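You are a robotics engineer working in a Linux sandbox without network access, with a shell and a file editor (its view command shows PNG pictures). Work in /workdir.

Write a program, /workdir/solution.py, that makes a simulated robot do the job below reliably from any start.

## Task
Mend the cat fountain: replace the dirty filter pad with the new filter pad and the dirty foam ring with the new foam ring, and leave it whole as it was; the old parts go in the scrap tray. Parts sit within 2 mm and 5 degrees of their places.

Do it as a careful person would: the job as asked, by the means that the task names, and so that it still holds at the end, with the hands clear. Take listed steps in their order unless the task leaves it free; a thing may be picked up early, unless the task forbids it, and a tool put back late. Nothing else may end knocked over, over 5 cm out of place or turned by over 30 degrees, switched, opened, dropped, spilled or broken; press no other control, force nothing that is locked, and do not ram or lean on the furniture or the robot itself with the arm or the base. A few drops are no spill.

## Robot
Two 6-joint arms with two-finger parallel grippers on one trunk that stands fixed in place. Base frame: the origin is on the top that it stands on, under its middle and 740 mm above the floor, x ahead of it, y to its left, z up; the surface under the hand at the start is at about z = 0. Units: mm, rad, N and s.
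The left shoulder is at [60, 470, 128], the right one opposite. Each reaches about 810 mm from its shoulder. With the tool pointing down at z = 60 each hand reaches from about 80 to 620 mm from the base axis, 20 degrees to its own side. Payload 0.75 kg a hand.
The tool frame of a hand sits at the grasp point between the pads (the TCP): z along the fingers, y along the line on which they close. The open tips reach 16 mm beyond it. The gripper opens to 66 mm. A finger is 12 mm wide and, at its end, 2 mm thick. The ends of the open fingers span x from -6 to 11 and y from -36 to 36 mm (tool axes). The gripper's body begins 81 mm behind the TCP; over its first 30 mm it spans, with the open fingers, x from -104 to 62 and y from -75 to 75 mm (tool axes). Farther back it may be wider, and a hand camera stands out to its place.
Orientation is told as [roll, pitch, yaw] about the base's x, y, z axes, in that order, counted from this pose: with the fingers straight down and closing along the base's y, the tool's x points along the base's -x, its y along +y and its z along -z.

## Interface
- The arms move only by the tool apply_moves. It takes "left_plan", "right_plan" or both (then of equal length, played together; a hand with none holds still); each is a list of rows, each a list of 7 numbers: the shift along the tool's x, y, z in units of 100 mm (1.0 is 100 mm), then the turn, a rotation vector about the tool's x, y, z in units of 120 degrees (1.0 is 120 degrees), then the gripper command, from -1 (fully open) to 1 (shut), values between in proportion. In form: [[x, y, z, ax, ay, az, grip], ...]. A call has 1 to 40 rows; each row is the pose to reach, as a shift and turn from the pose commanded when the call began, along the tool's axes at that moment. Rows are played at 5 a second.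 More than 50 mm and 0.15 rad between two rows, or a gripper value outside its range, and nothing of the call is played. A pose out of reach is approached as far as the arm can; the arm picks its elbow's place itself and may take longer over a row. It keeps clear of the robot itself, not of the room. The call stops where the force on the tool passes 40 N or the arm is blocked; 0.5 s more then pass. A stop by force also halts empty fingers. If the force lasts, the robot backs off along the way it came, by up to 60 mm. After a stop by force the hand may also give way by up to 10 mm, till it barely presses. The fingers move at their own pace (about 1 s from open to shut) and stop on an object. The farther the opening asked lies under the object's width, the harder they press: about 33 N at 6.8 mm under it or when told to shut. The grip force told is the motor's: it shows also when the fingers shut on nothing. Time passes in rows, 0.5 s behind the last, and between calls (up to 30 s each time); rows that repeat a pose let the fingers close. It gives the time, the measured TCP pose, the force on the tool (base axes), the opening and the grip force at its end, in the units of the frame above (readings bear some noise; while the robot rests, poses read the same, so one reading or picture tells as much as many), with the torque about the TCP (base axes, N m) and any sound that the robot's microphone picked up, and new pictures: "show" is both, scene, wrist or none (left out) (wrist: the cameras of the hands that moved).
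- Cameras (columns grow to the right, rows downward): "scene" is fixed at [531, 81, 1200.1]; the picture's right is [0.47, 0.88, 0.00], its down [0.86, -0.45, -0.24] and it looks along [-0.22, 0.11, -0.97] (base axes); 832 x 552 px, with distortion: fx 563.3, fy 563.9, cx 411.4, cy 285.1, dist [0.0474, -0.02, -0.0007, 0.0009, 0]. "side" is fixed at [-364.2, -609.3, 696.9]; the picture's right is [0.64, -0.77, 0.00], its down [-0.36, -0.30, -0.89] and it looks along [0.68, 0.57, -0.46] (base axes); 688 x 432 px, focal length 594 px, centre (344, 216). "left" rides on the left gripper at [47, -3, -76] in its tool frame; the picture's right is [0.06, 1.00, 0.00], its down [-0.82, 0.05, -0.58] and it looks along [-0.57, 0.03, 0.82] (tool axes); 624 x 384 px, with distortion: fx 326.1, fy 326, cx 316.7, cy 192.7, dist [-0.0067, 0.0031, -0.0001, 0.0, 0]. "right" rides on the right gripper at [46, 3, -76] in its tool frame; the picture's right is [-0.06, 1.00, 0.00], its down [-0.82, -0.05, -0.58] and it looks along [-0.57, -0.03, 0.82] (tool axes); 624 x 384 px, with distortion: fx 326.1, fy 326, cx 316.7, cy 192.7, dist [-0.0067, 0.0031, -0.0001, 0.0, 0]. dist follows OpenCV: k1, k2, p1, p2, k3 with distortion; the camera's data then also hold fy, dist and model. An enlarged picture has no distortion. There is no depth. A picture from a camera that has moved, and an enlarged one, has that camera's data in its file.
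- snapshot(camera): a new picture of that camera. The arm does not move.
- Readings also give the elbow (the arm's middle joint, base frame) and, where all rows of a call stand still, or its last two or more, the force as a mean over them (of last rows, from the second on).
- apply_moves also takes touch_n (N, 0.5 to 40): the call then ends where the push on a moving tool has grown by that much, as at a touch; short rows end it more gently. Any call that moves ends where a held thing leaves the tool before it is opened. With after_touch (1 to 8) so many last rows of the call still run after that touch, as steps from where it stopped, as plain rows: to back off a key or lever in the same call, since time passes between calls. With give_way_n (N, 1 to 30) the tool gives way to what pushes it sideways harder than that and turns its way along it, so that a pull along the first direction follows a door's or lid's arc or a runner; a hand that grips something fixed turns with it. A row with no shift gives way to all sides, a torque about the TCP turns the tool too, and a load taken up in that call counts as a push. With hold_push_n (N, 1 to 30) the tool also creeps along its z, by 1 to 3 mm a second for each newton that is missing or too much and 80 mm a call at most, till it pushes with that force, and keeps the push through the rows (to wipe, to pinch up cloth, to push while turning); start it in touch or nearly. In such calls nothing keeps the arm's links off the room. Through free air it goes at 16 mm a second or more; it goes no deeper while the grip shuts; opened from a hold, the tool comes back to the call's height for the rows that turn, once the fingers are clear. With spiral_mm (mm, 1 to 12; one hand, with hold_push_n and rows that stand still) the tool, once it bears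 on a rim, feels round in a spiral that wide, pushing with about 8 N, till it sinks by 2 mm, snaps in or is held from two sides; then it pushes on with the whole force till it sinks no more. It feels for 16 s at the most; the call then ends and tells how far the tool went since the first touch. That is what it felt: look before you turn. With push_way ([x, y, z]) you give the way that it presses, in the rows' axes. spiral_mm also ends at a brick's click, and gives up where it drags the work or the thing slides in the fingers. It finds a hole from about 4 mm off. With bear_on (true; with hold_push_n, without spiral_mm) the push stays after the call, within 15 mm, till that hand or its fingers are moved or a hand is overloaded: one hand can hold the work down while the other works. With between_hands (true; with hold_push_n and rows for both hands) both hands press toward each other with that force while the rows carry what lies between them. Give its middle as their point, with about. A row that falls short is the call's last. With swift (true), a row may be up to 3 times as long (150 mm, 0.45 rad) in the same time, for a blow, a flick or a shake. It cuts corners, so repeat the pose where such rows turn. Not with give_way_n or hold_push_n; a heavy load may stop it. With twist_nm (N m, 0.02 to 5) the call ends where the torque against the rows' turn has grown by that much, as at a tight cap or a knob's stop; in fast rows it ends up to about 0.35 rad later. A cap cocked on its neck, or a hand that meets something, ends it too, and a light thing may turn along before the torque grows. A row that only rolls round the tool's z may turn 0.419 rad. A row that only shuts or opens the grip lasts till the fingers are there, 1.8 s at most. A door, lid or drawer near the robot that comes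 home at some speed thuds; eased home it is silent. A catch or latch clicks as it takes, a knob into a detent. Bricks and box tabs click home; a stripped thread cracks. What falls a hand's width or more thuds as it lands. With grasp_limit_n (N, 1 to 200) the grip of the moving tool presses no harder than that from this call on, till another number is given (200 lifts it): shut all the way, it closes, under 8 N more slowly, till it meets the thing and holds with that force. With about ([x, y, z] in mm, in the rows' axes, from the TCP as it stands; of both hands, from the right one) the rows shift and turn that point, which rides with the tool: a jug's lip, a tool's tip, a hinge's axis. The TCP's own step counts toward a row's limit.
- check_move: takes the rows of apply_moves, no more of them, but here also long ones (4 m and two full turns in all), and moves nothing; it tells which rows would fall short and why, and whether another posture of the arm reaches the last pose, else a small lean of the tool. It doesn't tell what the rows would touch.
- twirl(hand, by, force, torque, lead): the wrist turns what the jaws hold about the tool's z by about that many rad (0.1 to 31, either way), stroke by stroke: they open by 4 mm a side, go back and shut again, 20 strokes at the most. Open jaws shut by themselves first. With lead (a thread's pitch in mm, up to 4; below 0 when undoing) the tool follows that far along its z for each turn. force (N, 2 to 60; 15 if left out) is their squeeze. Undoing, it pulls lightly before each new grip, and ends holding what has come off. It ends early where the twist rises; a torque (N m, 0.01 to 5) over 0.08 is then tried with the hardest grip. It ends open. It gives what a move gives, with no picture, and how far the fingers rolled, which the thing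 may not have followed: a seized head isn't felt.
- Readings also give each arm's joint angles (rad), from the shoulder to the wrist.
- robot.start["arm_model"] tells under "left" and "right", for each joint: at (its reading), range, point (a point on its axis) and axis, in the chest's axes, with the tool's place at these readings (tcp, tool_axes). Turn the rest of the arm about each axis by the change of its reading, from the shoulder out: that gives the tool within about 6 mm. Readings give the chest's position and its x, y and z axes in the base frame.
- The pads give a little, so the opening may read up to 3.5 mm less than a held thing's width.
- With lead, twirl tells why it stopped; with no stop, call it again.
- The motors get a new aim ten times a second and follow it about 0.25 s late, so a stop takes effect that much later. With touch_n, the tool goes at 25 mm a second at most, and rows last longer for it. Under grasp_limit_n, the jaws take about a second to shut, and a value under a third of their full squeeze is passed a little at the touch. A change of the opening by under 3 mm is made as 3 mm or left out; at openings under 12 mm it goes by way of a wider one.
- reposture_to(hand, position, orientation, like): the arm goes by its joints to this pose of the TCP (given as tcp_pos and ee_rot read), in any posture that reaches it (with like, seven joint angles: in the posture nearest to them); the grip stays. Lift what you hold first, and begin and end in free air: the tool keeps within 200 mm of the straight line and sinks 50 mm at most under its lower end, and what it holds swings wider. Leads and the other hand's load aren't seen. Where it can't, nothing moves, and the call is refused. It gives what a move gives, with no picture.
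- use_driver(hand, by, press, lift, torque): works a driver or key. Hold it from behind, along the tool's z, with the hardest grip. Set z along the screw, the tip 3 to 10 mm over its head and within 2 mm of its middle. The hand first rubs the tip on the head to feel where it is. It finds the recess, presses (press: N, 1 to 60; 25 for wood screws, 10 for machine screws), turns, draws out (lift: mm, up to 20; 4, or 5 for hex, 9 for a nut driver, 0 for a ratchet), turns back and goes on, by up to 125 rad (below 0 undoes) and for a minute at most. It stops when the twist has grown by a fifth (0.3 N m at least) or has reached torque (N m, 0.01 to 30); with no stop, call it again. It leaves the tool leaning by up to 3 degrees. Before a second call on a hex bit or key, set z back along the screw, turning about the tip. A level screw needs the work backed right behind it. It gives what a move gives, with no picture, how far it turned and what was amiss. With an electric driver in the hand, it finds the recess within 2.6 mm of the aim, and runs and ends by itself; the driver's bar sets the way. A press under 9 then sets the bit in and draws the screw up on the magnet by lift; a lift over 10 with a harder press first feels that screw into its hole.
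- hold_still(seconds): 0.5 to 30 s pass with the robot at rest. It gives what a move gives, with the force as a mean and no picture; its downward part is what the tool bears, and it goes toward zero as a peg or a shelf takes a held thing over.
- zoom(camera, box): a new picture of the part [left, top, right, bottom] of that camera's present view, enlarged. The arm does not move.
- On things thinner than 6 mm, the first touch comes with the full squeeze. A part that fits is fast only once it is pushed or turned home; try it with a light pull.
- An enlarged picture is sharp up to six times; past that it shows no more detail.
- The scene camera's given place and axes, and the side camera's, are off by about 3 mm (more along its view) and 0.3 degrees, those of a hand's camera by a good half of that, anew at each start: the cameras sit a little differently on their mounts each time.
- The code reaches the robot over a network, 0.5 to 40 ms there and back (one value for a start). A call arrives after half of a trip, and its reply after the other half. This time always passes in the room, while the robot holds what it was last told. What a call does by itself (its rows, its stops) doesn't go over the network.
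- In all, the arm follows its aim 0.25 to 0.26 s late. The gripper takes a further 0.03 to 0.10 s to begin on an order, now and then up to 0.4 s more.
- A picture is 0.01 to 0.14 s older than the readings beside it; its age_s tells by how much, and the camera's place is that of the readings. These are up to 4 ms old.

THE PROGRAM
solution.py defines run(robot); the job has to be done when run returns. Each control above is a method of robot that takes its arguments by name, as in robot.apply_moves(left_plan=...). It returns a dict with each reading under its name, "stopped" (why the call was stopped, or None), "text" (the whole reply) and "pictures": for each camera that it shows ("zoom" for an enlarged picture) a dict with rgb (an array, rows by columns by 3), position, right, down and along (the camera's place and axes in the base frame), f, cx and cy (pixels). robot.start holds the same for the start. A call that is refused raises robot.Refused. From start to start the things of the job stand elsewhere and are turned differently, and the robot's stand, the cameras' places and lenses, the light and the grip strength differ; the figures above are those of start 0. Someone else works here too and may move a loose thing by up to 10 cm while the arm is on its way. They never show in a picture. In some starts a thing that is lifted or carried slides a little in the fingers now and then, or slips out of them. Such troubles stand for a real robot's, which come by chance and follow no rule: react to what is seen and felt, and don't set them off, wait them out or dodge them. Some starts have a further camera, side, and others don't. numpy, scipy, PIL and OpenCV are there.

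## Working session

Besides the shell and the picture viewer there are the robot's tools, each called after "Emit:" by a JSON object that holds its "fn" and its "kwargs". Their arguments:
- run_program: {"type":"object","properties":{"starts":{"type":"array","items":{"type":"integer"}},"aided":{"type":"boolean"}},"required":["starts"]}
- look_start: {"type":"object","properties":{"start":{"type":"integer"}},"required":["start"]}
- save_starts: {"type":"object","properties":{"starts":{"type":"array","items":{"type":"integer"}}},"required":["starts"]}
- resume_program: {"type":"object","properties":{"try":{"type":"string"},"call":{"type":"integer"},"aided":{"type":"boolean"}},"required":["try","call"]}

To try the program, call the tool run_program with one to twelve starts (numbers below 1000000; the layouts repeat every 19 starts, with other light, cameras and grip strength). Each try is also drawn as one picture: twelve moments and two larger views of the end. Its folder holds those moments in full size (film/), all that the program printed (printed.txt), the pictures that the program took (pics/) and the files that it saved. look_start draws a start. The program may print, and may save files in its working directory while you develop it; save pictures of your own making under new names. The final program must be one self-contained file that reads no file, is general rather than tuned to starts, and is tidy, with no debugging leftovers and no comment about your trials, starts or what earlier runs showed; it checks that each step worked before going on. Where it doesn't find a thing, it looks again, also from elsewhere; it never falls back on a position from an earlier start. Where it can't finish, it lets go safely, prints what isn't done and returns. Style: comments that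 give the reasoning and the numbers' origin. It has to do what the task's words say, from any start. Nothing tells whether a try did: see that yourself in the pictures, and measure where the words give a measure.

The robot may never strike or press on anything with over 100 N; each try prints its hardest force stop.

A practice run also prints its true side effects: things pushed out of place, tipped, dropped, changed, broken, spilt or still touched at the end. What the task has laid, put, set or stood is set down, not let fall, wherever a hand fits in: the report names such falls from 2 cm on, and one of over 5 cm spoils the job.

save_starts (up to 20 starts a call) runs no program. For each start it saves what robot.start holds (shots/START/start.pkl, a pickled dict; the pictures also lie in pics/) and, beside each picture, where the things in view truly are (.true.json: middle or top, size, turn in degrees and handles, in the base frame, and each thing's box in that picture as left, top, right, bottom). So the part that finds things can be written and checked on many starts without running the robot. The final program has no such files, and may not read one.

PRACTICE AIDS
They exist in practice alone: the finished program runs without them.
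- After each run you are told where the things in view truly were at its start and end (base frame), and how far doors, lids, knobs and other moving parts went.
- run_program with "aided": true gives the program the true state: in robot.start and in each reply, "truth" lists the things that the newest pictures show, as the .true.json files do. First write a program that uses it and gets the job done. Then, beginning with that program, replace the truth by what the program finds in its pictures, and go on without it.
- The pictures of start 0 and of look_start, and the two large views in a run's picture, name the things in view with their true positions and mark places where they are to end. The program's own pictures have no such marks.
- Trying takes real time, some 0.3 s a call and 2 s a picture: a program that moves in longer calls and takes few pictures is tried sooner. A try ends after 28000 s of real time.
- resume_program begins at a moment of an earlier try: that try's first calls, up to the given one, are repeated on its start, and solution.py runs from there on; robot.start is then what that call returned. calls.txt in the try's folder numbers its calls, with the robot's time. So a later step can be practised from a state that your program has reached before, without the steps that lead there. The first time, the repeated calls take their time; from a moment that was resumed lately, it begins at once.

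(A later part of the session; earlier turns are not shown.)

View /tmp/a.png

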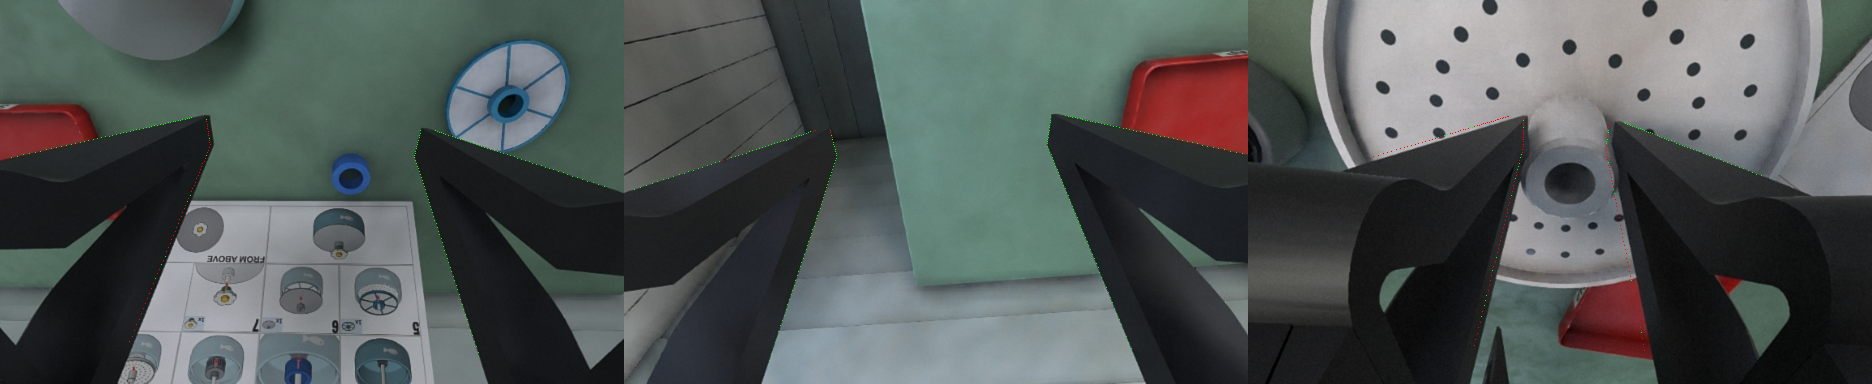

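```bash
cd /workdir && ls -la . dev src runs && cat src/10_geometry.py src/20_const.py src/30_vision.py
```

```text
.:
total 44
drwxr-xr-x  8 agent agent 4096 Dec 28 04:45 .
drwxr-xr-x 22 root  root  4096 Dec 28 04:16 ..
drwxr-xr-x  2 agent agent 4096 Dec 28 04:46 dev
drwxr-xr-x  2 agent agent 4096 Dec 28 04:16 pics
drwxr-xr-x 12 agent agent 4096 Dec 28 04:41 runs
drwxr-xr-x 21 agent agent 4096 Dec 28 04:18 shots
-rw-r--r--  1 agent agent 8841 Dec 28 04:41 solution.py
drwxr-xr-x  2 agent agent 4096 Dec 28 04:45 src
drwxr-xr-x  3 agent agent 4096 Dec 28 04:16 start0

dev:
total 60
drwxr-xr-x 2 agent agent 4096 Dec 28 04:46 .
drwxr-xr-x 8 agent agent 4096 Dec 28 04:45 ..
-rw-r--r-- 1 agent agent 2651 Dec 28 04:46 bundle.py
-rw-r--r-- 1 agent agent 1196 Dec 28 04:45 core.py
-rw-r--r-- 1 agent agent 1022 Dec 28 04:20 e1.py
-rw-r--r-- 1 agent agent 1315 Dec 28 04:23 e2.py
-rw-r--r-- 1 agent agent 1491 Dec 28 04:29 e3.py
-rw-r--r-- 1 agent agent 1656 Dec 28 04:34 e4.py
-rw-r--r-- 1 agent agent 1615 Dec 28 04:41 e5.py
-rw-r--r-- 1 agent agent  756 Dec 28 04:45 hand.py
-rw-r--r-- 1 agent agent  916 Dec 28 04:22 kin.py
-rw-r--r-- 1 agent agent 3862 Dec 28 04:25 lib.py
-rw-r--r-- 1 agent agent  421 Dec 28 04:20 mont.py
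-rw-r--r-- 1 agent agent 2448 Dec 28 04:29 mov.py
-rw-r--r-- 1 agent agent 2098 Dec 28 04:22 vis.py

runs:
total 48
drwxr-xr-x 12 agent agent 4096 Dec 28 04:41 .
drwxr-xr-x  8 agent agent 4096 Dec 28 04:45 ..
drwxr-xr-x  4 agent agent 4096 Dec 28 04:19 002_start10
drwxr-xr-x  4 agent agent 4096 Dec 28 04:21 003_start1
drwxr-xr-x  4 agent agent 4096 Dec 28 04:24 004_start1
drwxr-xr-x  4 agent agent 4096 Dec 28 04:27 005_start1
drwxr-xr-x  4 agent agent 4096 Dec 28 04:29 006_start1
drwxr-xr-x  4 agent agent 4096 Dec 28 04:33 007_start1
drwxr-xr-x  4 agent agent 4096 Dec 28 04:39 008_start1
drwxr-xr-x  4 agent agent 4096 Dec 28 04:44 009_start1
drwxr-xr-x  4 agent agent 4096 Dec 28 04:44 009_start2
drwxr-xr-x  4 agent agent 4096 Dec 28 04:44 009_start8

src:
total 32
drwxr-xr-x 2 agent agent  4096 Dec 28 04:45 .
drwxr-xr-x 8 agent agent  4096 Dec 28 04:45 ..
-rw-r--r-- 1 agent agent  2119 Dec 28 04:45 10_geometry.py
-rw-r--r-- 1 agent agent   226 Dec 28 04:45 20_const.py
-rw-r--r-- 1 agent agent 13441 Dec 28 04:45 30_vision.py
import math

import cv2
import numpy as np
from scipy.spatial.transform import Rotation

UP = np.array([0.0, 0.0, 1.0])
TOOL_DOWN = np.diag([-1.0, 1.0, -1.0])      # tool axes at roll = pitch = yaw = 0


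# ---------------------------------------------------------------- geometry

def turn(vector):
    return cv2.Rodrigues(np.asarray(vector, float))[0]


def turn_vector(matrix):
    return Rotation.from_matrix(matrix).as_rotvec()


def turn_x(angle):
    return turn([angle, 0, 0])


def turn_y(angle):
    return turn([0, angle, 0])


def turn_z(angle):
    return turn([0, 0, angle])


def norm(vector):
    return float(np.linalg.norm(vector))


def wrap(angle, period=2 * math.pi):
    return (angle + period / 2) % period - period / 2


def turn_between(a, b):
    """The smallest turn that takes the unit vector a to b."""
    axis = np.cross(a, b)
    size = norm(axis)
    if size < 1e-9:
        return np.eye(3) if a @ b > 0 else turn_x(math.pi)
    return turn(axis / size * math.atan2(size, a @ b))


class Pose:
    """A place p and axes R (columns). A part's frame sits in the middle of its foot, z up its axis."""

    def __init__(self, p, R=None):
        self.p = np.array(p, float)
        self.R = np.eye(3) if R is None else np.array(R, float)

    def __mul__(self, other):
        return Pose(self.p + self.R @ other.p, self.R @ other.R)

    def inverse(self):
        return Pose(-self.R.T @ self.p, self.R.T)

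    def carry(self, points):
        return np.asarray(points) @ self.R.T + self.p

    def moved(self, shift):
        return Pose(self.p + shift, self.R)

    def raised(self, height):
        return Pose(self.p + height * UP, self.R)

    def at(self, height):
        """The point of the z axis at this height."""
        return self.p + height * self.R[:, 2]

    @property
    def tilt(self):
        return math.acos(np.clip(self.R[2, 2], -1, 1))

    @property
    def yaw(self):
        level = turn_between(self.R[:, 2], UP) @ self.R
        return math.atan2(level[1, 0], level[0, 0])


def standing(xy, z=0.0, yaw=0.0):
    return Pose([xy[0], xy[1], z], turn_z(yaw))

PIXEL_ORIGIN = -0.5
EDGE_FLOOR = 1.2
FINGER = [(-6, 0, 16), (6, 0, 16), (-6, 3, 16), (6, 3, 16), (-28, 0, -58), (-28, 24, -58), (21, 0, -36), (21, 21, -36),
          (31, 0, -48), (31, 24, -48), (31, 0, -62), (31, 24, -62)]


# ---------------------------------------------------------------- pictures

class View:
    """A picture with its camera. The camera's frame: x to the right, y down, z along the view."""

    def __init__(self, picture):
        self.rgb = np.ascontiguousarray(picture["rgb"], dtype=np.uint8)
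        self.height, self.width = self.rgb.shape[:2]
        axes = np.column_stack([picture["right"], picture["down"], picture["along"]])
        self.camera = Pose(picture["position"], Rotation.from_matrix(axes).as_matrix())
        self.focal = np.array([picture["f"], picture.get("fy") or picture["f"]], float)
        self.centre = np.array([picture["cx"], picture["cy"]], float) + PIXEL_ORIGIN
        dist = picture.get("dist")
        self.dist = np.zeros(5) if dist is None else np.array(dist, float)
        self.hidden = np.zeros((self.height, self.width), np.uint8)     # where the fingers are
        # The square root evens out the contrast between dim and bright pictures and patches.
        tone = np.sqrt(self.rgb.astype(np.float32) + 8)
        self.tone = cv2.GaussianBlur(tone * (100 / tone.mean()), (0, 0), 0.8)
        self._edge_maps = None

    def project(self, points):
        local = (np.asarray(points, float) - self.camera.p) @ self.camera.R
        depth = np.maximum(local[..., 2], 1.0)
        x, y = np.clip(local[..., 0] / depth, -1.5, 1.5), np.clip(local[..., 1] / depth, -1.5, 1.5)
        k1, k2, p1, p2, k3 = self.dist
        rr = x * x + y * y
        gain = 1 + rr * (k1 + rr * (k2 + rr * k3))
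        bent = np.stack([x * gain + 2 * p1 * x * y + p2 * (rr + 2 * x * x),
                         y * gain + p1 * (rr + 2 * y * y) + 2 * p2 * x * y], -1)
        return self.centre + self.focal * bent

    def rays(self, pixels):
        pixels = np.asarray(pixels, float)
        bent = ((pixels - self.centre) / self.focal).reshape(-1, 1, 2)
        flat = cv2.undistortPoints(bent, np.eye(3), self.dist).reshape(pixels.shape)
        return np.concatenate([flat, np.ones_like(flat[..., :1])], -1) @ self.camera.R.T

    def on_level(self, pixels, z):
        """Where the rays through these pixels meet the level z."""
        rays = self.rays(pixels)
        return self.camera.p + rays * ((z - self.camera.p[2]) / rays[..., 2:])

    def scale(self, point):
        """Pixels per mm at this point."""
        return self.focal[0] / max(norm(point - self.camera.p), 1.0)

    def shows(self, pixels, margin=2):
        u, v = pixels[..., 0], pixels[..., 1]
        inside = (u > margin) & (u < self.width - 1 - margin) & (v > margin) & (v < self.height - 1 - margin)
        column = np.clip(u, 0, self.width - 1).astype(int)
        row = np.clip(v, 0, self.height - 1).astype(int)
        return inside & (self.hidden[row, column] == 0)

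    def sample(self, image, pixels):
        grid = np.asarray(pixels, np.float32).reshape(-1, pixels.shape[-2], 2)
        values = cv2.remap(image, grid, None, cv2.INTER_LINEAR, borderMode=cv2.BORDER_REPLICATE)
        return values.reshape(pixels.shape[:-1] + image.shape[2:])

    def edge_maps(self):
        """For 8 directions: near 1 beside an edge that runs across it, near 0 on a plain surface."""
        if self._edge_maps is None:
            dx = cv2.Sobel(self.tone, cv2.CV_32F, 1, 0, scale=1 / 8)
            dy = cv2.Sobel(self.tone, cv2.CV_32F, 0, 1, scale=1 / 8)
            xx, xy, yy = (dx * dx).sum(2), (dx * dy).sum(2), (dy * dy).sum(2)
            power = xx + yy
            knee = max(6 * float(np.median(power)), 2.0)
            maps = []
            for angle in np.arange(8) * math.pi / 4:
                aligned = ((xx - yy) * math.cos(angle) + 2 * xy * math.sin(angle)) / (power + 1e-6)
                strength = np.maximum(aligned, 0) ** 2 * power / (power + knee)
                strength[self.hidden > 0] = 0
                maps.append(cv2.GaussianBlur(strength.astype(np.float32), (0, 0), 1.2))
            self._edge_maps = np.stack(maps)
        return self._edge_maps


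class Shape:
    """A turned body. outline: its section as (radius, height) corners. circles: the edges that show well.
    walls: (radius, from, to) of cylinders whose flanks show. marks: further edges as (points, tangents)."""

    def __init__(self, outline, circles, walls=(), marks=None):
        self.outline = [tuple(corner) for corner in outline]
        self.faces = list(zip(self.outline, self.outline[1:] + self.outline[:1]))
        self.circles, self.walls, self.marks = list(circles), list(walls), marks
        self.radius = max(r for r, _ in outline)
        self.height = max(z for _, z in outline)

    def edges(self, eye):
        """Points and tangents of the edges as seen from eye (both in the shape's frame)."""
        points, tangents = [], []
        for radius, z in self.circles:
            count = int(np.clip(3 * radius, 36, 150))
            angles = (np.arange(count) + 0.5) * 2 * math.pi / count
            cos, sin = np.cos(angles), np.sin(angles)
            points.append(np.column_stack([radius * cos, radius * sin, np.full(count, z)]))
            tangents.append(np.column_stack([-sin, cos, np.zeros(count)]))
        for radius, low, high in self.walls:
            if math.hypot(eye[0], eye[1]) < 1.5 * radius:
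                continue
            half = math.acos(radius / math.hypot(eye[0], eye[1]))
            z = np.arange(low + 1.5, high - 1, 2.0)
            for angle in math.atan2(eye[1], eye[0]) + np.array([half, -half]):
                points.append(np.column_stack([np.full(len(z), (radius + 0.02) * math.cos(angle)),
                                               np.full(len(z), (radius + 0.02) * math.sin(angle)), z]))
                tangents.append(np.tile(UP, (len(z), 1)))
        if self.marks is not None:
            points.append(self.marks[0])
            tangents.append(self.marks[1])
        return np.concatenate(points), np.concatenate(tangents)

    def hides(self, points, eye):
        """Which points have this body between them and the eye (all in the shape's frame)."""
        way = eye - points
        way = way / np.linalg.norm(way, axis=1, keepdims=True)
        hidden = np.zeros(len(points), bool)
        pp, pw, ww = [(a[:, :2] * b[:, :2]).sum(1) for a, b in ((points, points), (points, way), (way, way))]
        with np.errstate(all="ignore"):
            for (r0, z0), (r1, z1) in self.faces:
                if z0 == z1:
                    t = (z0 - points[:, 2]) / way[:, 2]
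                    radius = np.sqrt(pp + 2 * t * pw + t * t * ww)
                    hidden |= (t > 0.8) & (radius > min(r0, r1)) & (radius < max(r0, r1))
                elif r0 or r1:
                    slope = (r1 - r0) / (z1 - z0)
                    radius, growth = r0 + slope * (points[:, 2] - z0), slope * way[:, 2]
                    a, b, c = ww - growth ** 2, pw - radius * growth, pp - radius ** 2
                    root = np.sqrt(b * b - a * c)
                    for t in ((-b - root) / a, (-b + root) / a):
                        z = points[:, 2] + t * way[:, 2]
                        hidden |= (t > 0.8) & (z > min(z0, z1)) & (z < max(z0, z1))
        return hidden


class Sighting:
    """A fitted pose. share: the part of the edges in view that was found. weight: the inverse covariance of
    (shift, turn) about the pose, in base axes."""

    def __init__(self, pose, share, count, weight):
        self.pose, self.share, self.count, self.weight = pose, share, count, weight


def visible_edges(view, bodies, pose, others=()):
    """bodies: (shape, pose within the group) of a rigid group at pose; others: (shape, pose) that may hide it."""
    points, tangents = [], []
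    for shape, place in bodies:
        p, t = shape.edges((pose * place).inverse().carry(view.camera.p))
        points.append(place.carry(p))
        tangents.append(t @ place.R.T)
    points, tangents = np.concatenate(points), np.concatenate(tangents)
    keep = view.shows(view.project(pose.carry(points)))
    points, tangents = points[keep], tangents[keep]
    keep = np.ones(len(points), bool)
    for shape, place in [(shape, pose * place) for shape, place in bodies] + list(others):
        back = place.inverse()
        keep &= ~shape.hides(back.carry(pose.carry(points)), back.carry(view.camera.p))
    return points[keep], tangents[keep]


def pixels_and_normals(view, pose, points, tangents):
    pixels = view.project(pose.carry(points))
    along = view.project(pose.carry(points + 0.1 * tangents)) - pixels
    along /= np.linalg.norm(along, axis=-1, keepdims=True) + 1e-9
    return pixels, np.stack([along[..., 1], -along[..., 0]], -1)


def edge_score(view, pixels, normals):
    """How well the picture's edges lie along each set of pixels (the last but one axis), 0 to 1."""
    kind = np.round(np.arctan2(normals[..., 1], normals[..., 0]) / (math.pi / 8)).astype(int) % 8
    column = np.clip(np.round(pixels[..., 0]), 0, view.width - 1).astype(int)
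    row = np.clip(np.round(pixels[..., 1]), 0, view.height - 1).astype(int)
    return (view.edge_maps()[kind, row, column] * view.shows(pixels)).mean(-1)


def edge_candidates(view, pixels, normals, reach):
    """Along each normal: the offsets of the picture's edges and their strengths (0 where there is none)."""
    steps = np.arange(-reach - 1, reach + 1.01, 0.5)
    line = pixels[:, None] + steps[None, :, None] * normals[:, None]
    profile = view.sample(view.tone, line)
    slope = np.linalg.norm(profile[:, 2:] - profile[:, :-2], axis=2)
    before, middle, after = slope[:, :-2], slope[:, 1:-1], slope[:, 2:]
    offsets = steps[2:-2] + 0.25 * np.clip((before - after) / (before - 2 * middle + after - 1e-6), -1, 1)
    peak = (middle > before) & (middle >= after) & (middle > EDGE_FLOOR) & view.shows(line[:, 2:-2], 1)
    return offsets, np.where(peak, middle, 0)


def fit(view, bodies, guess, spread, others=(), blur=4.0):
    """Pulls the group's edges onto the picture's. spread: the guess's standard deviations (x, y, z in mm, turns
    about x, y, z in rad); blur: how many pixels off the guess may be."""
    pose = guess
    prior = np.diag(1 / np.asarray(spread, float) ** 2)
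    weight, good = np.zeros((6, 6)), np.zeros(1, bool)
    widths = [blur]
    while widths[-1] > 0.8:
        widths.append(max(widths[-1] * 0.6, 0.8))
    for width in widths + [0.8]:
        points, tangents = visible_edges(view, bodies, pose, others)
        if len(points) < 20:
            return Sighting(guess, 0.0, 0, np.zeros((6, 6)))
        start, normals = pixels_and_normals(view, pose, points, tangents)
        offsets, strengths = edge_candidates(view, start, normals, math.ceil(2.5 * width) + 1)
        rows = np.arange(len(points))
        for _ in range(4):
            world = pose.carry(points)
            pixels = view.project(world)
            gaps = offsets - ((pixels - start) * normals).sum(1)[:, None]
            best = (np.sqrt(strengths) * np.exp(-0.5 * (gaps / width) ** 2)).argmax(1)
            gap, strength = gaps[rows, best], strengths[rows, best]
            trust = strength / (strength + 2 * EDGE_FLOOR) / (1 + (gap / width) ** 2) ** 2
            slide = np.column_stack([((view.project(world + 0.01 * axis) - pixels) * normals).sum(1) / 0.01
                                     for axis in np.eye(3)])
            jacobian = np.hstack([slide, np.cross(world - pose.p, slide)])
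            # Errors of neighbouring edge points go together, so each counts as if it were 2 pixels wide.
            weight = (jacobian.T * trust) @ jacobian / 4
            away = np.r_[pose.p - guess.p, turn_vector(pose.R @ guess.R.T)]
            step = np.linalg.solve(weight + prior, (jacobian.T * trust) @ gap / 4 - prior @ away)
            pose = Pose(pose.p + step[:3], turn(step[3:]) @ pose.R)
        good = (strength > 0) & (np.abs(gap) < 0.8)
    return Sighting(pose, float(good.mean()), int(good.sum()), weight)


def search(view, bodies, guess, spread, reach, others=(), depths=(0.0,), tries=4):
    """Slides the group across the picture by up to reach mm, at several depths, and fits the best few places."""
    middle = guess.at(np.mean([place.p[2] + shape.height / 2 for shape, place in bodies]))
    toward = (middle - view.camera.p) / norm(middle - view.camera.p)
    pixel = view.project(middle)
    span = reach * view.scale(middle)
    line = np.linspace(-span, span, 2 * int(min(span / 1.5, 40)) + 1)
    shifts = np.stack(np.meshgrid(line, line), -1)
    found = []
    for depth in depths:
        pose = guess.moved(depth * toward)
        points, tangents = visible_edges(view, bodies, pose, others)
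        if len(points) < 20:
            continue
        thin = max(1, len(points) // 200)
        pixels, normals = pixels_and_normals(view, pose, points[::thin], tangents[::thin])
        scores = edge_score(view, pixels + shifts[:, :, None], normals).astype(np.float32)
        peaks = scores >= cv2.dilate(scores, np.ones((5, 5), np.uint8))
        for score, shift in sorted(zip(scores[peaks], shifts[peaks].tolist()), reverse=True)[:tries]:
            ray = view.rays(pixel + shift)
            found.append((score, pose.moved((ray / norm(ray) - toward) * norm(middle + depth * toward - view.camera.p))))
    found.sort(key=lambda item: -item[0])
    fits = [fit(view, bodies, pose, spread, others) for _, pose in found[:tries]]
    return max(fits + [Sighting(guess, 0.0, 0, np.zeros((6, 6)))], key=lambda seen: seen.count * seen.share)
```

```bash
cd /workdir && cat dev/lib.py dev/kin.py dev/mov.py dev/core.py dev/hand.py dev/bundle.py
```

```text
import numpy as np, cv2, pickle, math
from scipy.spatial.transform import Rotation as Rot
from PIL import Image
R0=np.diag([-1.,1,-1])
def rot(rpy): return Rot.from_euler('xyz',rpy).as_matrix()@R0
def rpy(R): return Rot.from_matrix(R@R0).as_euler('xyz')
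def rv(v): return Rot.from_rotvec(v).as_matrix()
def logr(R): return Rot.from_matrix(R).as_rotvec()
np.set_printoptions(precision=2,suppress=True,linewidth=150)
class Dev:
    def __init__(s,robot):
        s.r=robot; s.last=robot.start; s.grip={'left':-1,'right':-1}; s.log=[]
        s.cmd={h:s.pose(h) for h in('left','right')}
    def pose(s,h): return np.array(s.last[h+'_tcp_pos'],float),rot(s.last[h+'_ee_rot'])
    def call(s,name,**k):
        r=getattr(s.r,name)(**k)
        if 'left_tcp_pos' in r: s.last=r
        return r
    def rows(s,h,dp,dR,step=25,astep=0.1,grip=None,hold=0):
        # dp, dR in base frame
        p,R=s.cmd[h]
        w=logr(dR); n=int(max(1,math.ceil(np.linalg.norm(dp)/step),math.ceil(np.linalg.norm(w)/astep)))
        g=s.grip[h] if grip is None else grip
        rows=[list(R.T@dp*(i/n)/100)+list(R.T@w*(i/n)/np.radians(120))+[g] for i in range(1,n+1)]
        return rows+[rows[-1]]*hold
    def rel(s,h,dp=(0,0,0),dR=np.eye(3),step=25,astep=0.1,grip=None,hold=0,**k):
        dp=np.array(dp,float)
        rows=s.rows(h,dp,dR,step,astep,grip,hold)
        if len(rows)>40:
            half=rv(logr(dR)/2)
            s.rel(h,dp/2,half,step,astep,grip,0,**k); return s.rel(h,dp/2,half,step,astep,grip,hold,**k)
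        if grip is not None: s.grip[h]=grip
        r=s.call('apply_moves',**{h+'_plan':[[float(x) for x in q] for q in rows]},**k)
        p,R=s.cmd[h]
        s.cmd[h]=(p+dp,Rot.from_matrix(dR@R).as_matrix()) if not r['stopped'] else s.pose(h)
        s.say(h,r)
        return r
    def say(s,h,r):
        print(f"t{r['time']:.1f} {h} p{np.array(r[h+'_tcp_pos'])} rot{np.degrees(r[h+'_ee_rot'])} cmd-{s.cmd[h][0]-s.pose(h)[0]} {np.degrees(logr(s.cmd[h][1]@s.pose(h)[1].T))} F{np.array(r[h+'_force'])} w{r[h+'_width']} gf{r[h+'_gripper_force']} {r['stopped'] or ''} {r.get('sound','')}")
    def to(s,h,p,R,fix=1,**k):
        c,C=s.cmd[h]
        r=s.rel(h,np.array(p,float)-c,R@C.T,**k)
        for i in range(fix):
            q,Q=s.pose(h)
            r=s.rel(h,np.array(p,float)-q,R@Q.T)
        return r
    def keep(s,name,r,cam):
        p=r['pictures'][cam]
        d=dict(p); d['read']={k:v for k,v in s.last.items() if k not in('pictures','text','arm_model')}; d['truth']=r.get('truth')
        pickle.dump(d,open(name+'.pkl','wb')); Image.fromarray(p['rgb']).save(name+'.png')
        return d
    def snap(s,cam,name): return s.keep(name,s.call('snapshot',camera=cam),cam)
    def zoom(s,cam,box,name): return s.keep(name,s.call('zoom',camera=cam,box=[float(b) for b in box]),'zoom')
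    def zoom_at(s,cam,P,half,name):
        c=s.r.start['pictures'].get(cam) if cam in('scene','side') and cam in s.r.start['pictures'] else None
        if c is None: c=s.call('snapshot',camera=cam)['pictures'][cam]
        u=proj(c,P); d=(np.array(P)-c['position'])@c['along']; hh=half*c['f']/d
        H,W=c['rgb'].shape[:2]
        return s.zoom(cam,[max(0,u[0]-hh*W/H),max(0,u[1]-hh),min(W,u[0]+hh*W/H),min(H,u[1]+hh)],name)
def proj(c,P):
    d=np.array(P,float)-c['position']
    z=d@c['along']; x=d@c['right']/z; y=d@c['down']/z
    if c.get('dist') is not None:
        k1,k2,p1,p2,k3=c['dist']; r2=x*x+y*y; g=1+k1*r2+k2*r2*r2+k3*r2**3
        x,y=x*g+2*p1*x*y+p2*(r2+2*x*x),y*g+p1*(r2+2*y*y)+2*p2*x*y
    return np.stack([c['cx']+c['f']*x,c['cy']+c.get('fy',c['f'])*y],-1)
def truth(r,name):
    for t in r.get('truth') or []:
        if t['name']==name: return t
def show_truth(r):
    for t in r.get('truth') or []: print('   ',t['name'],t.get('centre',t.get('top')),t['size'],t['yaw'],t.get('tilt'),t.get('foot_top_z'),t.get('handles',''))
def Rx(a): return rv([a,0,0])
def Ry(a): return rv([0,a,0])
def Rz(a): return rv([0,0,a])
SH={'left':np.array([60,470,128.]),'right':np.array([60,-470,128.])}
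U=np.array([59.55,0,300.]); FA=300.; WT=199.7
RT=np.array([[0,0,1.],[0,1,0],[-1,0,0]])  # tool axes at zero
def fk(h,q):
    A=Rz(q[0])@Ry(q[1]); B=A@Ry(q[2]); C=B@Rx(q[3])@Ry(q[4])@Rx(q[5])
    return SH[h]+A@U+B@[FA,0,0]+C@[WT,0,0], C@RT
def jac(h,q):
    p,R=fk(h,q); J=np.zeros((6,6))
    for j in range(6):
        a,A=fk(h,q+np.eye(6)[j]*1e-5); J[:3,j]=(a-p)/1e-5; J[3:,j]=logr(A@R.T)/1e-5
    return J
def qread(h,r):
    q=np.array(r[h+'_joint angles'])[[0,1,3,4,5,6]]; q[2]-=np.pi/2
    if h=='left': q[[0,3,5]]*=-1
    return q
def ik(h,p,R,q):
    q=q.copy()
    for i in range(20):
        a,A=fk(h,q); e=np.r_[p-a,logr(R@A.T)]
        if abs(e).max()<1e-6: break
        d=np.linalg.solve(jac(h,q),e); q+=d*min(1,0.5/abs(d).max())
    return q
def ortho(R): return Rot.from_matrix(R).as_matrix()
class Mv(Dev):
    BAND=np.radians([0.15,0.9,0.3,0.1,0.22,0.12])
    def __init__(s,robot):
        Dev.__init__(s,robot); s.b={h:np.zeros(6) for h in SH}; s.b['left'][1]=s.b['right'][1]=np.radians(-0.5)
    def q(s,h): return ik(h,*s.pose(h),qread(h,s.last))
    def send(s,h,qs,grips=None,**k):
        p,R=s.cmd[h]; rows=[]
        for i,q in enumerate(qs):
            a,A=fk(h,q); rows.append([float(x) for x in [*(R.T@(a-p)/100),*(logr(R.T@A)/np.radians(120)),s.grip[h] if grips is None else grips[i]]])
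        r=s.call('apply_moves',**{h+'_plan':rows},**k)
        s.cmd[h]=(a,A) if not r['stopped'] else s.pose(h)
        return r
    def line(s,h,p,R,step=20,astep=0.08,quiet=False,**k):
        p=np.array(p,float); p0,Ra=s.pose(h); q=s.q(h); w=logr(R@Ra.T)
        n=int(max(1,math.ceil(np.linalg.norm(p-p0)/step),math.ceil(np.linalg.norm(w)/astep)))
        if n>36:
            s.line(h,(p+p0)/2,rv(w/2)@Ra,step,astep,quiet,**k); return s.line(h,p,R,step,astep,quiet,**k)
        ts=list(np.arange(1,n+1)/n)
        if n>1: ts=ts[:-1]+[1-0.4/n,1-0.12/n,1]
        qs=[];sg=np.zeros(6); prev=q.copy(); anchor=q.copy()
        for t in ts:
            q=ik(h,p0+(p-p0)*t,rv(w*t)@Ra,q)
            d=q-anchor; mv=abs(d)>np.radians([0.03,0.12,0.05,0.05,0.05,0.05]); sg[mv]=np.sign(d[mv]); anchor[mv]=q[mv]
            same=sg*d>0; anchor[same]=q[same]
            qs.append(q+s.b[h]+sg*s.BAND)
        r=s.send(h,qs,**k)
        now=s.q(h); e=q-now
        moved=(sg!=0)&(not r['stopped'])
        s.b[h][moved]+=np.clip(0.7*e[moved],-0.5*s.BAND[moved]-0.001,0.5*s.BAND[moved]+0.001)
        if not quiet:
            a,A=s.pose(h); print(f"t{r['time']:.1f} {h} p{a} err{p-a} {np.degrees(logr(R@A.T))} qe{np.degrees(e)} sg{sg.astype(int)} b{np.degrees(s.b[h])} F{np.array(r[h+'_force'])} w{r[h+'_width']} {r['stopped'] or ''} {r.get('sound','')}")
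        return r
    def go(s,h,p,R,tol=0.6,tries=3,**k):
        r=s.line(h,p,R,**k)
        for i in range(tries):
            a,A=s.pose(h); e=p-a
            if np.linalg.norm(e[:2])<tol and abs(e[2])<2*tol: break
            r=s.line(h,p,R)
        return r
    def jaw(s,h,w,n=1,**k):
        s.grip[h]=float(np.clip(1-2*w/66,-1,1))
        r=s.call('apply_moves',**{h+'_plan':[[0,0,0,0,0,0,s.grip[h]]]*n},**k)
        print('jaw',w,'->',r[h+'_width'],r[h+'_gripper_force'],s.pose(h)[0],r[h+'_force'],r['stopped'])
        return r
import pickle,glob,json,sys
from PIL import Image
for f in sorted(glob.glob('/workdir/src/*.py')): exec(compile(open(f).read(),f,'exec'))
np.set_printoptions(precision=2,suppress=True,linewidth=170)
def load(f): return pickle.load(open(f,'rb'))
def overlay(view,bodies,pose,others=(),k=1,img=None,crop=False):
    v=cv2.resize(view.rgb,None,fx=k,fy=k,interpolation=cv2.INTER_CUBIC) if img is None else img
    p,t=visible_edges(view,bodies,pose,others)
    if len(p)==0: return v
    px,n=pixels_and_normals(view,pose,p,t); o,s=edge_candidates(view,px,n,3)
    good=((s>0)&(abs(o)<0.8)).any(1)
    for q,g in zip(px,good): cv2.circle(v,tuple(int(round(x)) for x in (q+0.5)*k-0.5),0 if k<2 else 1,(0,255,0) if g else (255,0,0),-1)
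    if crop:
        a=np.maximum(px.min(0)*k-20,0).astype(int); b=(px.max(0)*k+20).astype(int); v=v[a[1]:b[1],a[0]:b[0]]
    return v
def sheet(ims,out,cols=3,w=600,h=None):
    h=h or int(w*0.66); W=Image.new('RGB',(w*cols,h*((len(ims)+cols-1)//cols)))
    for k,i in enumerate(ims):
        i=Image.fromarray(i); s=min(w/i.width,h/i.height); W.paste(i.resize((max(1,int(i.width*s)),max(1,int(i.height*s))),Image.LANCZOS),(w*(k%cols),h*(k//cols)))
    W.save(out)
from scipy.spatial.transform import Rotation
def read_pose(r,h): return Pose(r[h+'_tcp_pos'],Rotation.from_euler('xyz',r[h+'_ee_rot']).as_matrix()@TOOL_DOWN)
def mask_fingers(v,tool,width,grow=3):
    for s in(1,-1):
        P=np.array(FINGER,float); P[:,1]=s*(P[:,1]+width/2)
        loc=(tool.carry(P)-v.camera.p)@v.camera.R
        px=v.centre+v.focal*loc[:,:2]/loc[:,2:]
        cv2.fillConvexPoly(v.hidden,cv2.convexHull(np.round(px).astype(np.int32)),1)
    if grow: v.hidden=cv2.dilate(v.hidden,cv2.getStructuringElement(cv2.MORPH_ELLIPSE,(2*grow+1,2*grow+1)))
def handview(f,h='left',grow=3):
    d=load(f); v=View(d); v.tool=read_pose(d['read'],h); v.read=d['read']; v.truth=d['truth']; mask_fingers(v,v.tool,d['read'][h+'_width'],grow); return v
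def all_pts(view,bodies,pose):
    P=[];T=[]
    for shape,place in bodies:
        p,t=shape.edges((pose*place).inverse().carry(view.camera.p)); P.append(place.carry(p)); T.append(t@place.R.T)
    return np.concatenate(P),np.concatenate(T)
def bundle(obs,dims,sig,iters=5,blur=2.0,verbose=True):
    # obs: dicts view, make(dims)->bodies, pose, spread, others ; dims dict; sig dict of prior sigmas
    names=list(sig); d0=dict(dims); dims=dict(dims)
    for it in range(iters):
        H=np.diag([1/sig[n]**2 for n in names]); g=np.array([(d0[n]-dims[n])/sig[n]**2 for n in names]); sh=[]
        width=max(0.8,blur*0.7**it)
        for o in obs:
            v=o['view']; B=o['make'](dims); s=fit(v,B,o['pose'],o['spread'],o.get('others',()),blur=width); pose=s.pose; o['seen']=s; sh.append(s.share)
            if o.get('track',True): o['pose']=pose
            P,T=all_pts(v,B,pose); keep=v.shows(v.project(pose.carry(P)))
            for shape,place in [(a,pose*b) for a,b in B]+list(o.get('others',())):
                bk=place.inverse(); keep&=~shape.hides(bk.carry(pose.carry(P)),bk.carry(v.camera.p))
            if keep.sum()<20: continue
            px,N=pixels_and_normals(v,pose,P[keep],T[keep]); off,st=edge_candidates(v,px,N,math.ceil(2.5*width)+1)
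            k=(np.sqrt(st)*np.exp(-0.5*(off/width)**2)).argmax(1); i=np.arange(len(k)); gap,st=off[i,k],st[i,k]
            w=st/(st+2*EDGE_FLOOR)/(1+(gap/width)**2)**2/4
            W=pose.carry(P[keep]); sl=np.column_stack([((v.project(W+0.01*a)-px)*N).sum(1)/0.01 for a in np.eye(3)]); Jp=np.hstack([sl,np.cross(W-pose.p,sl)])
            Jd=np.zeros((len(W),len(names)))
            for j,n in enumerate(names):
                P2,_=all_pts(v,o['make']({**dims,n:dims[n]+1e-4}),pose)
                if len(P2)==len(P): Jd[:,j]=(((P2-P)[keep]@pose.R.T)*sl).sum(1)/1e-4
            pr=np.diag(1/np.array(o['spread'])**2)
            A=(Jp.T*w)@Jp+pr; C=(Jd.T*w)@Jp; Ai=np.linalg.inv(A)
            away=np.r_[pose.p-o['pose'].p,turn_vector(pose.R@o['pose'].R.T)]
            H+=(Jd.T*w)@Jd-C@Ai@C.T; g+=(Jd.T*w)@gap-C@Ai@((Jp.T*w)@gap-pr@away)
        st=np.linalg.solve(H,g); sd=np.sqrt(np.diag(np.linalg.inv(H)))
        for n,x in zip(names,st): dims[n]+=x
        if verbose: print(it,'share',round(np.mean(sh),3),'min',round(min(sh),2))
    print({n:(round(float(dims[n]),2),round(float(e),2)) for n,e in zip(names,sd)})
    return dims
def line_marks(a,b,n):
    a,b=np.array(a,float),np.array(b,float); t=(np.arange(n)+0.5)/n
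    return a+t[:,None]*(b-a),np.tile((b-a)/norm(b-a),(n,1))
def join(ms): return np.concatenate([m[0] for m in ms]),np.concatenate([m[1] for m in ms])
```

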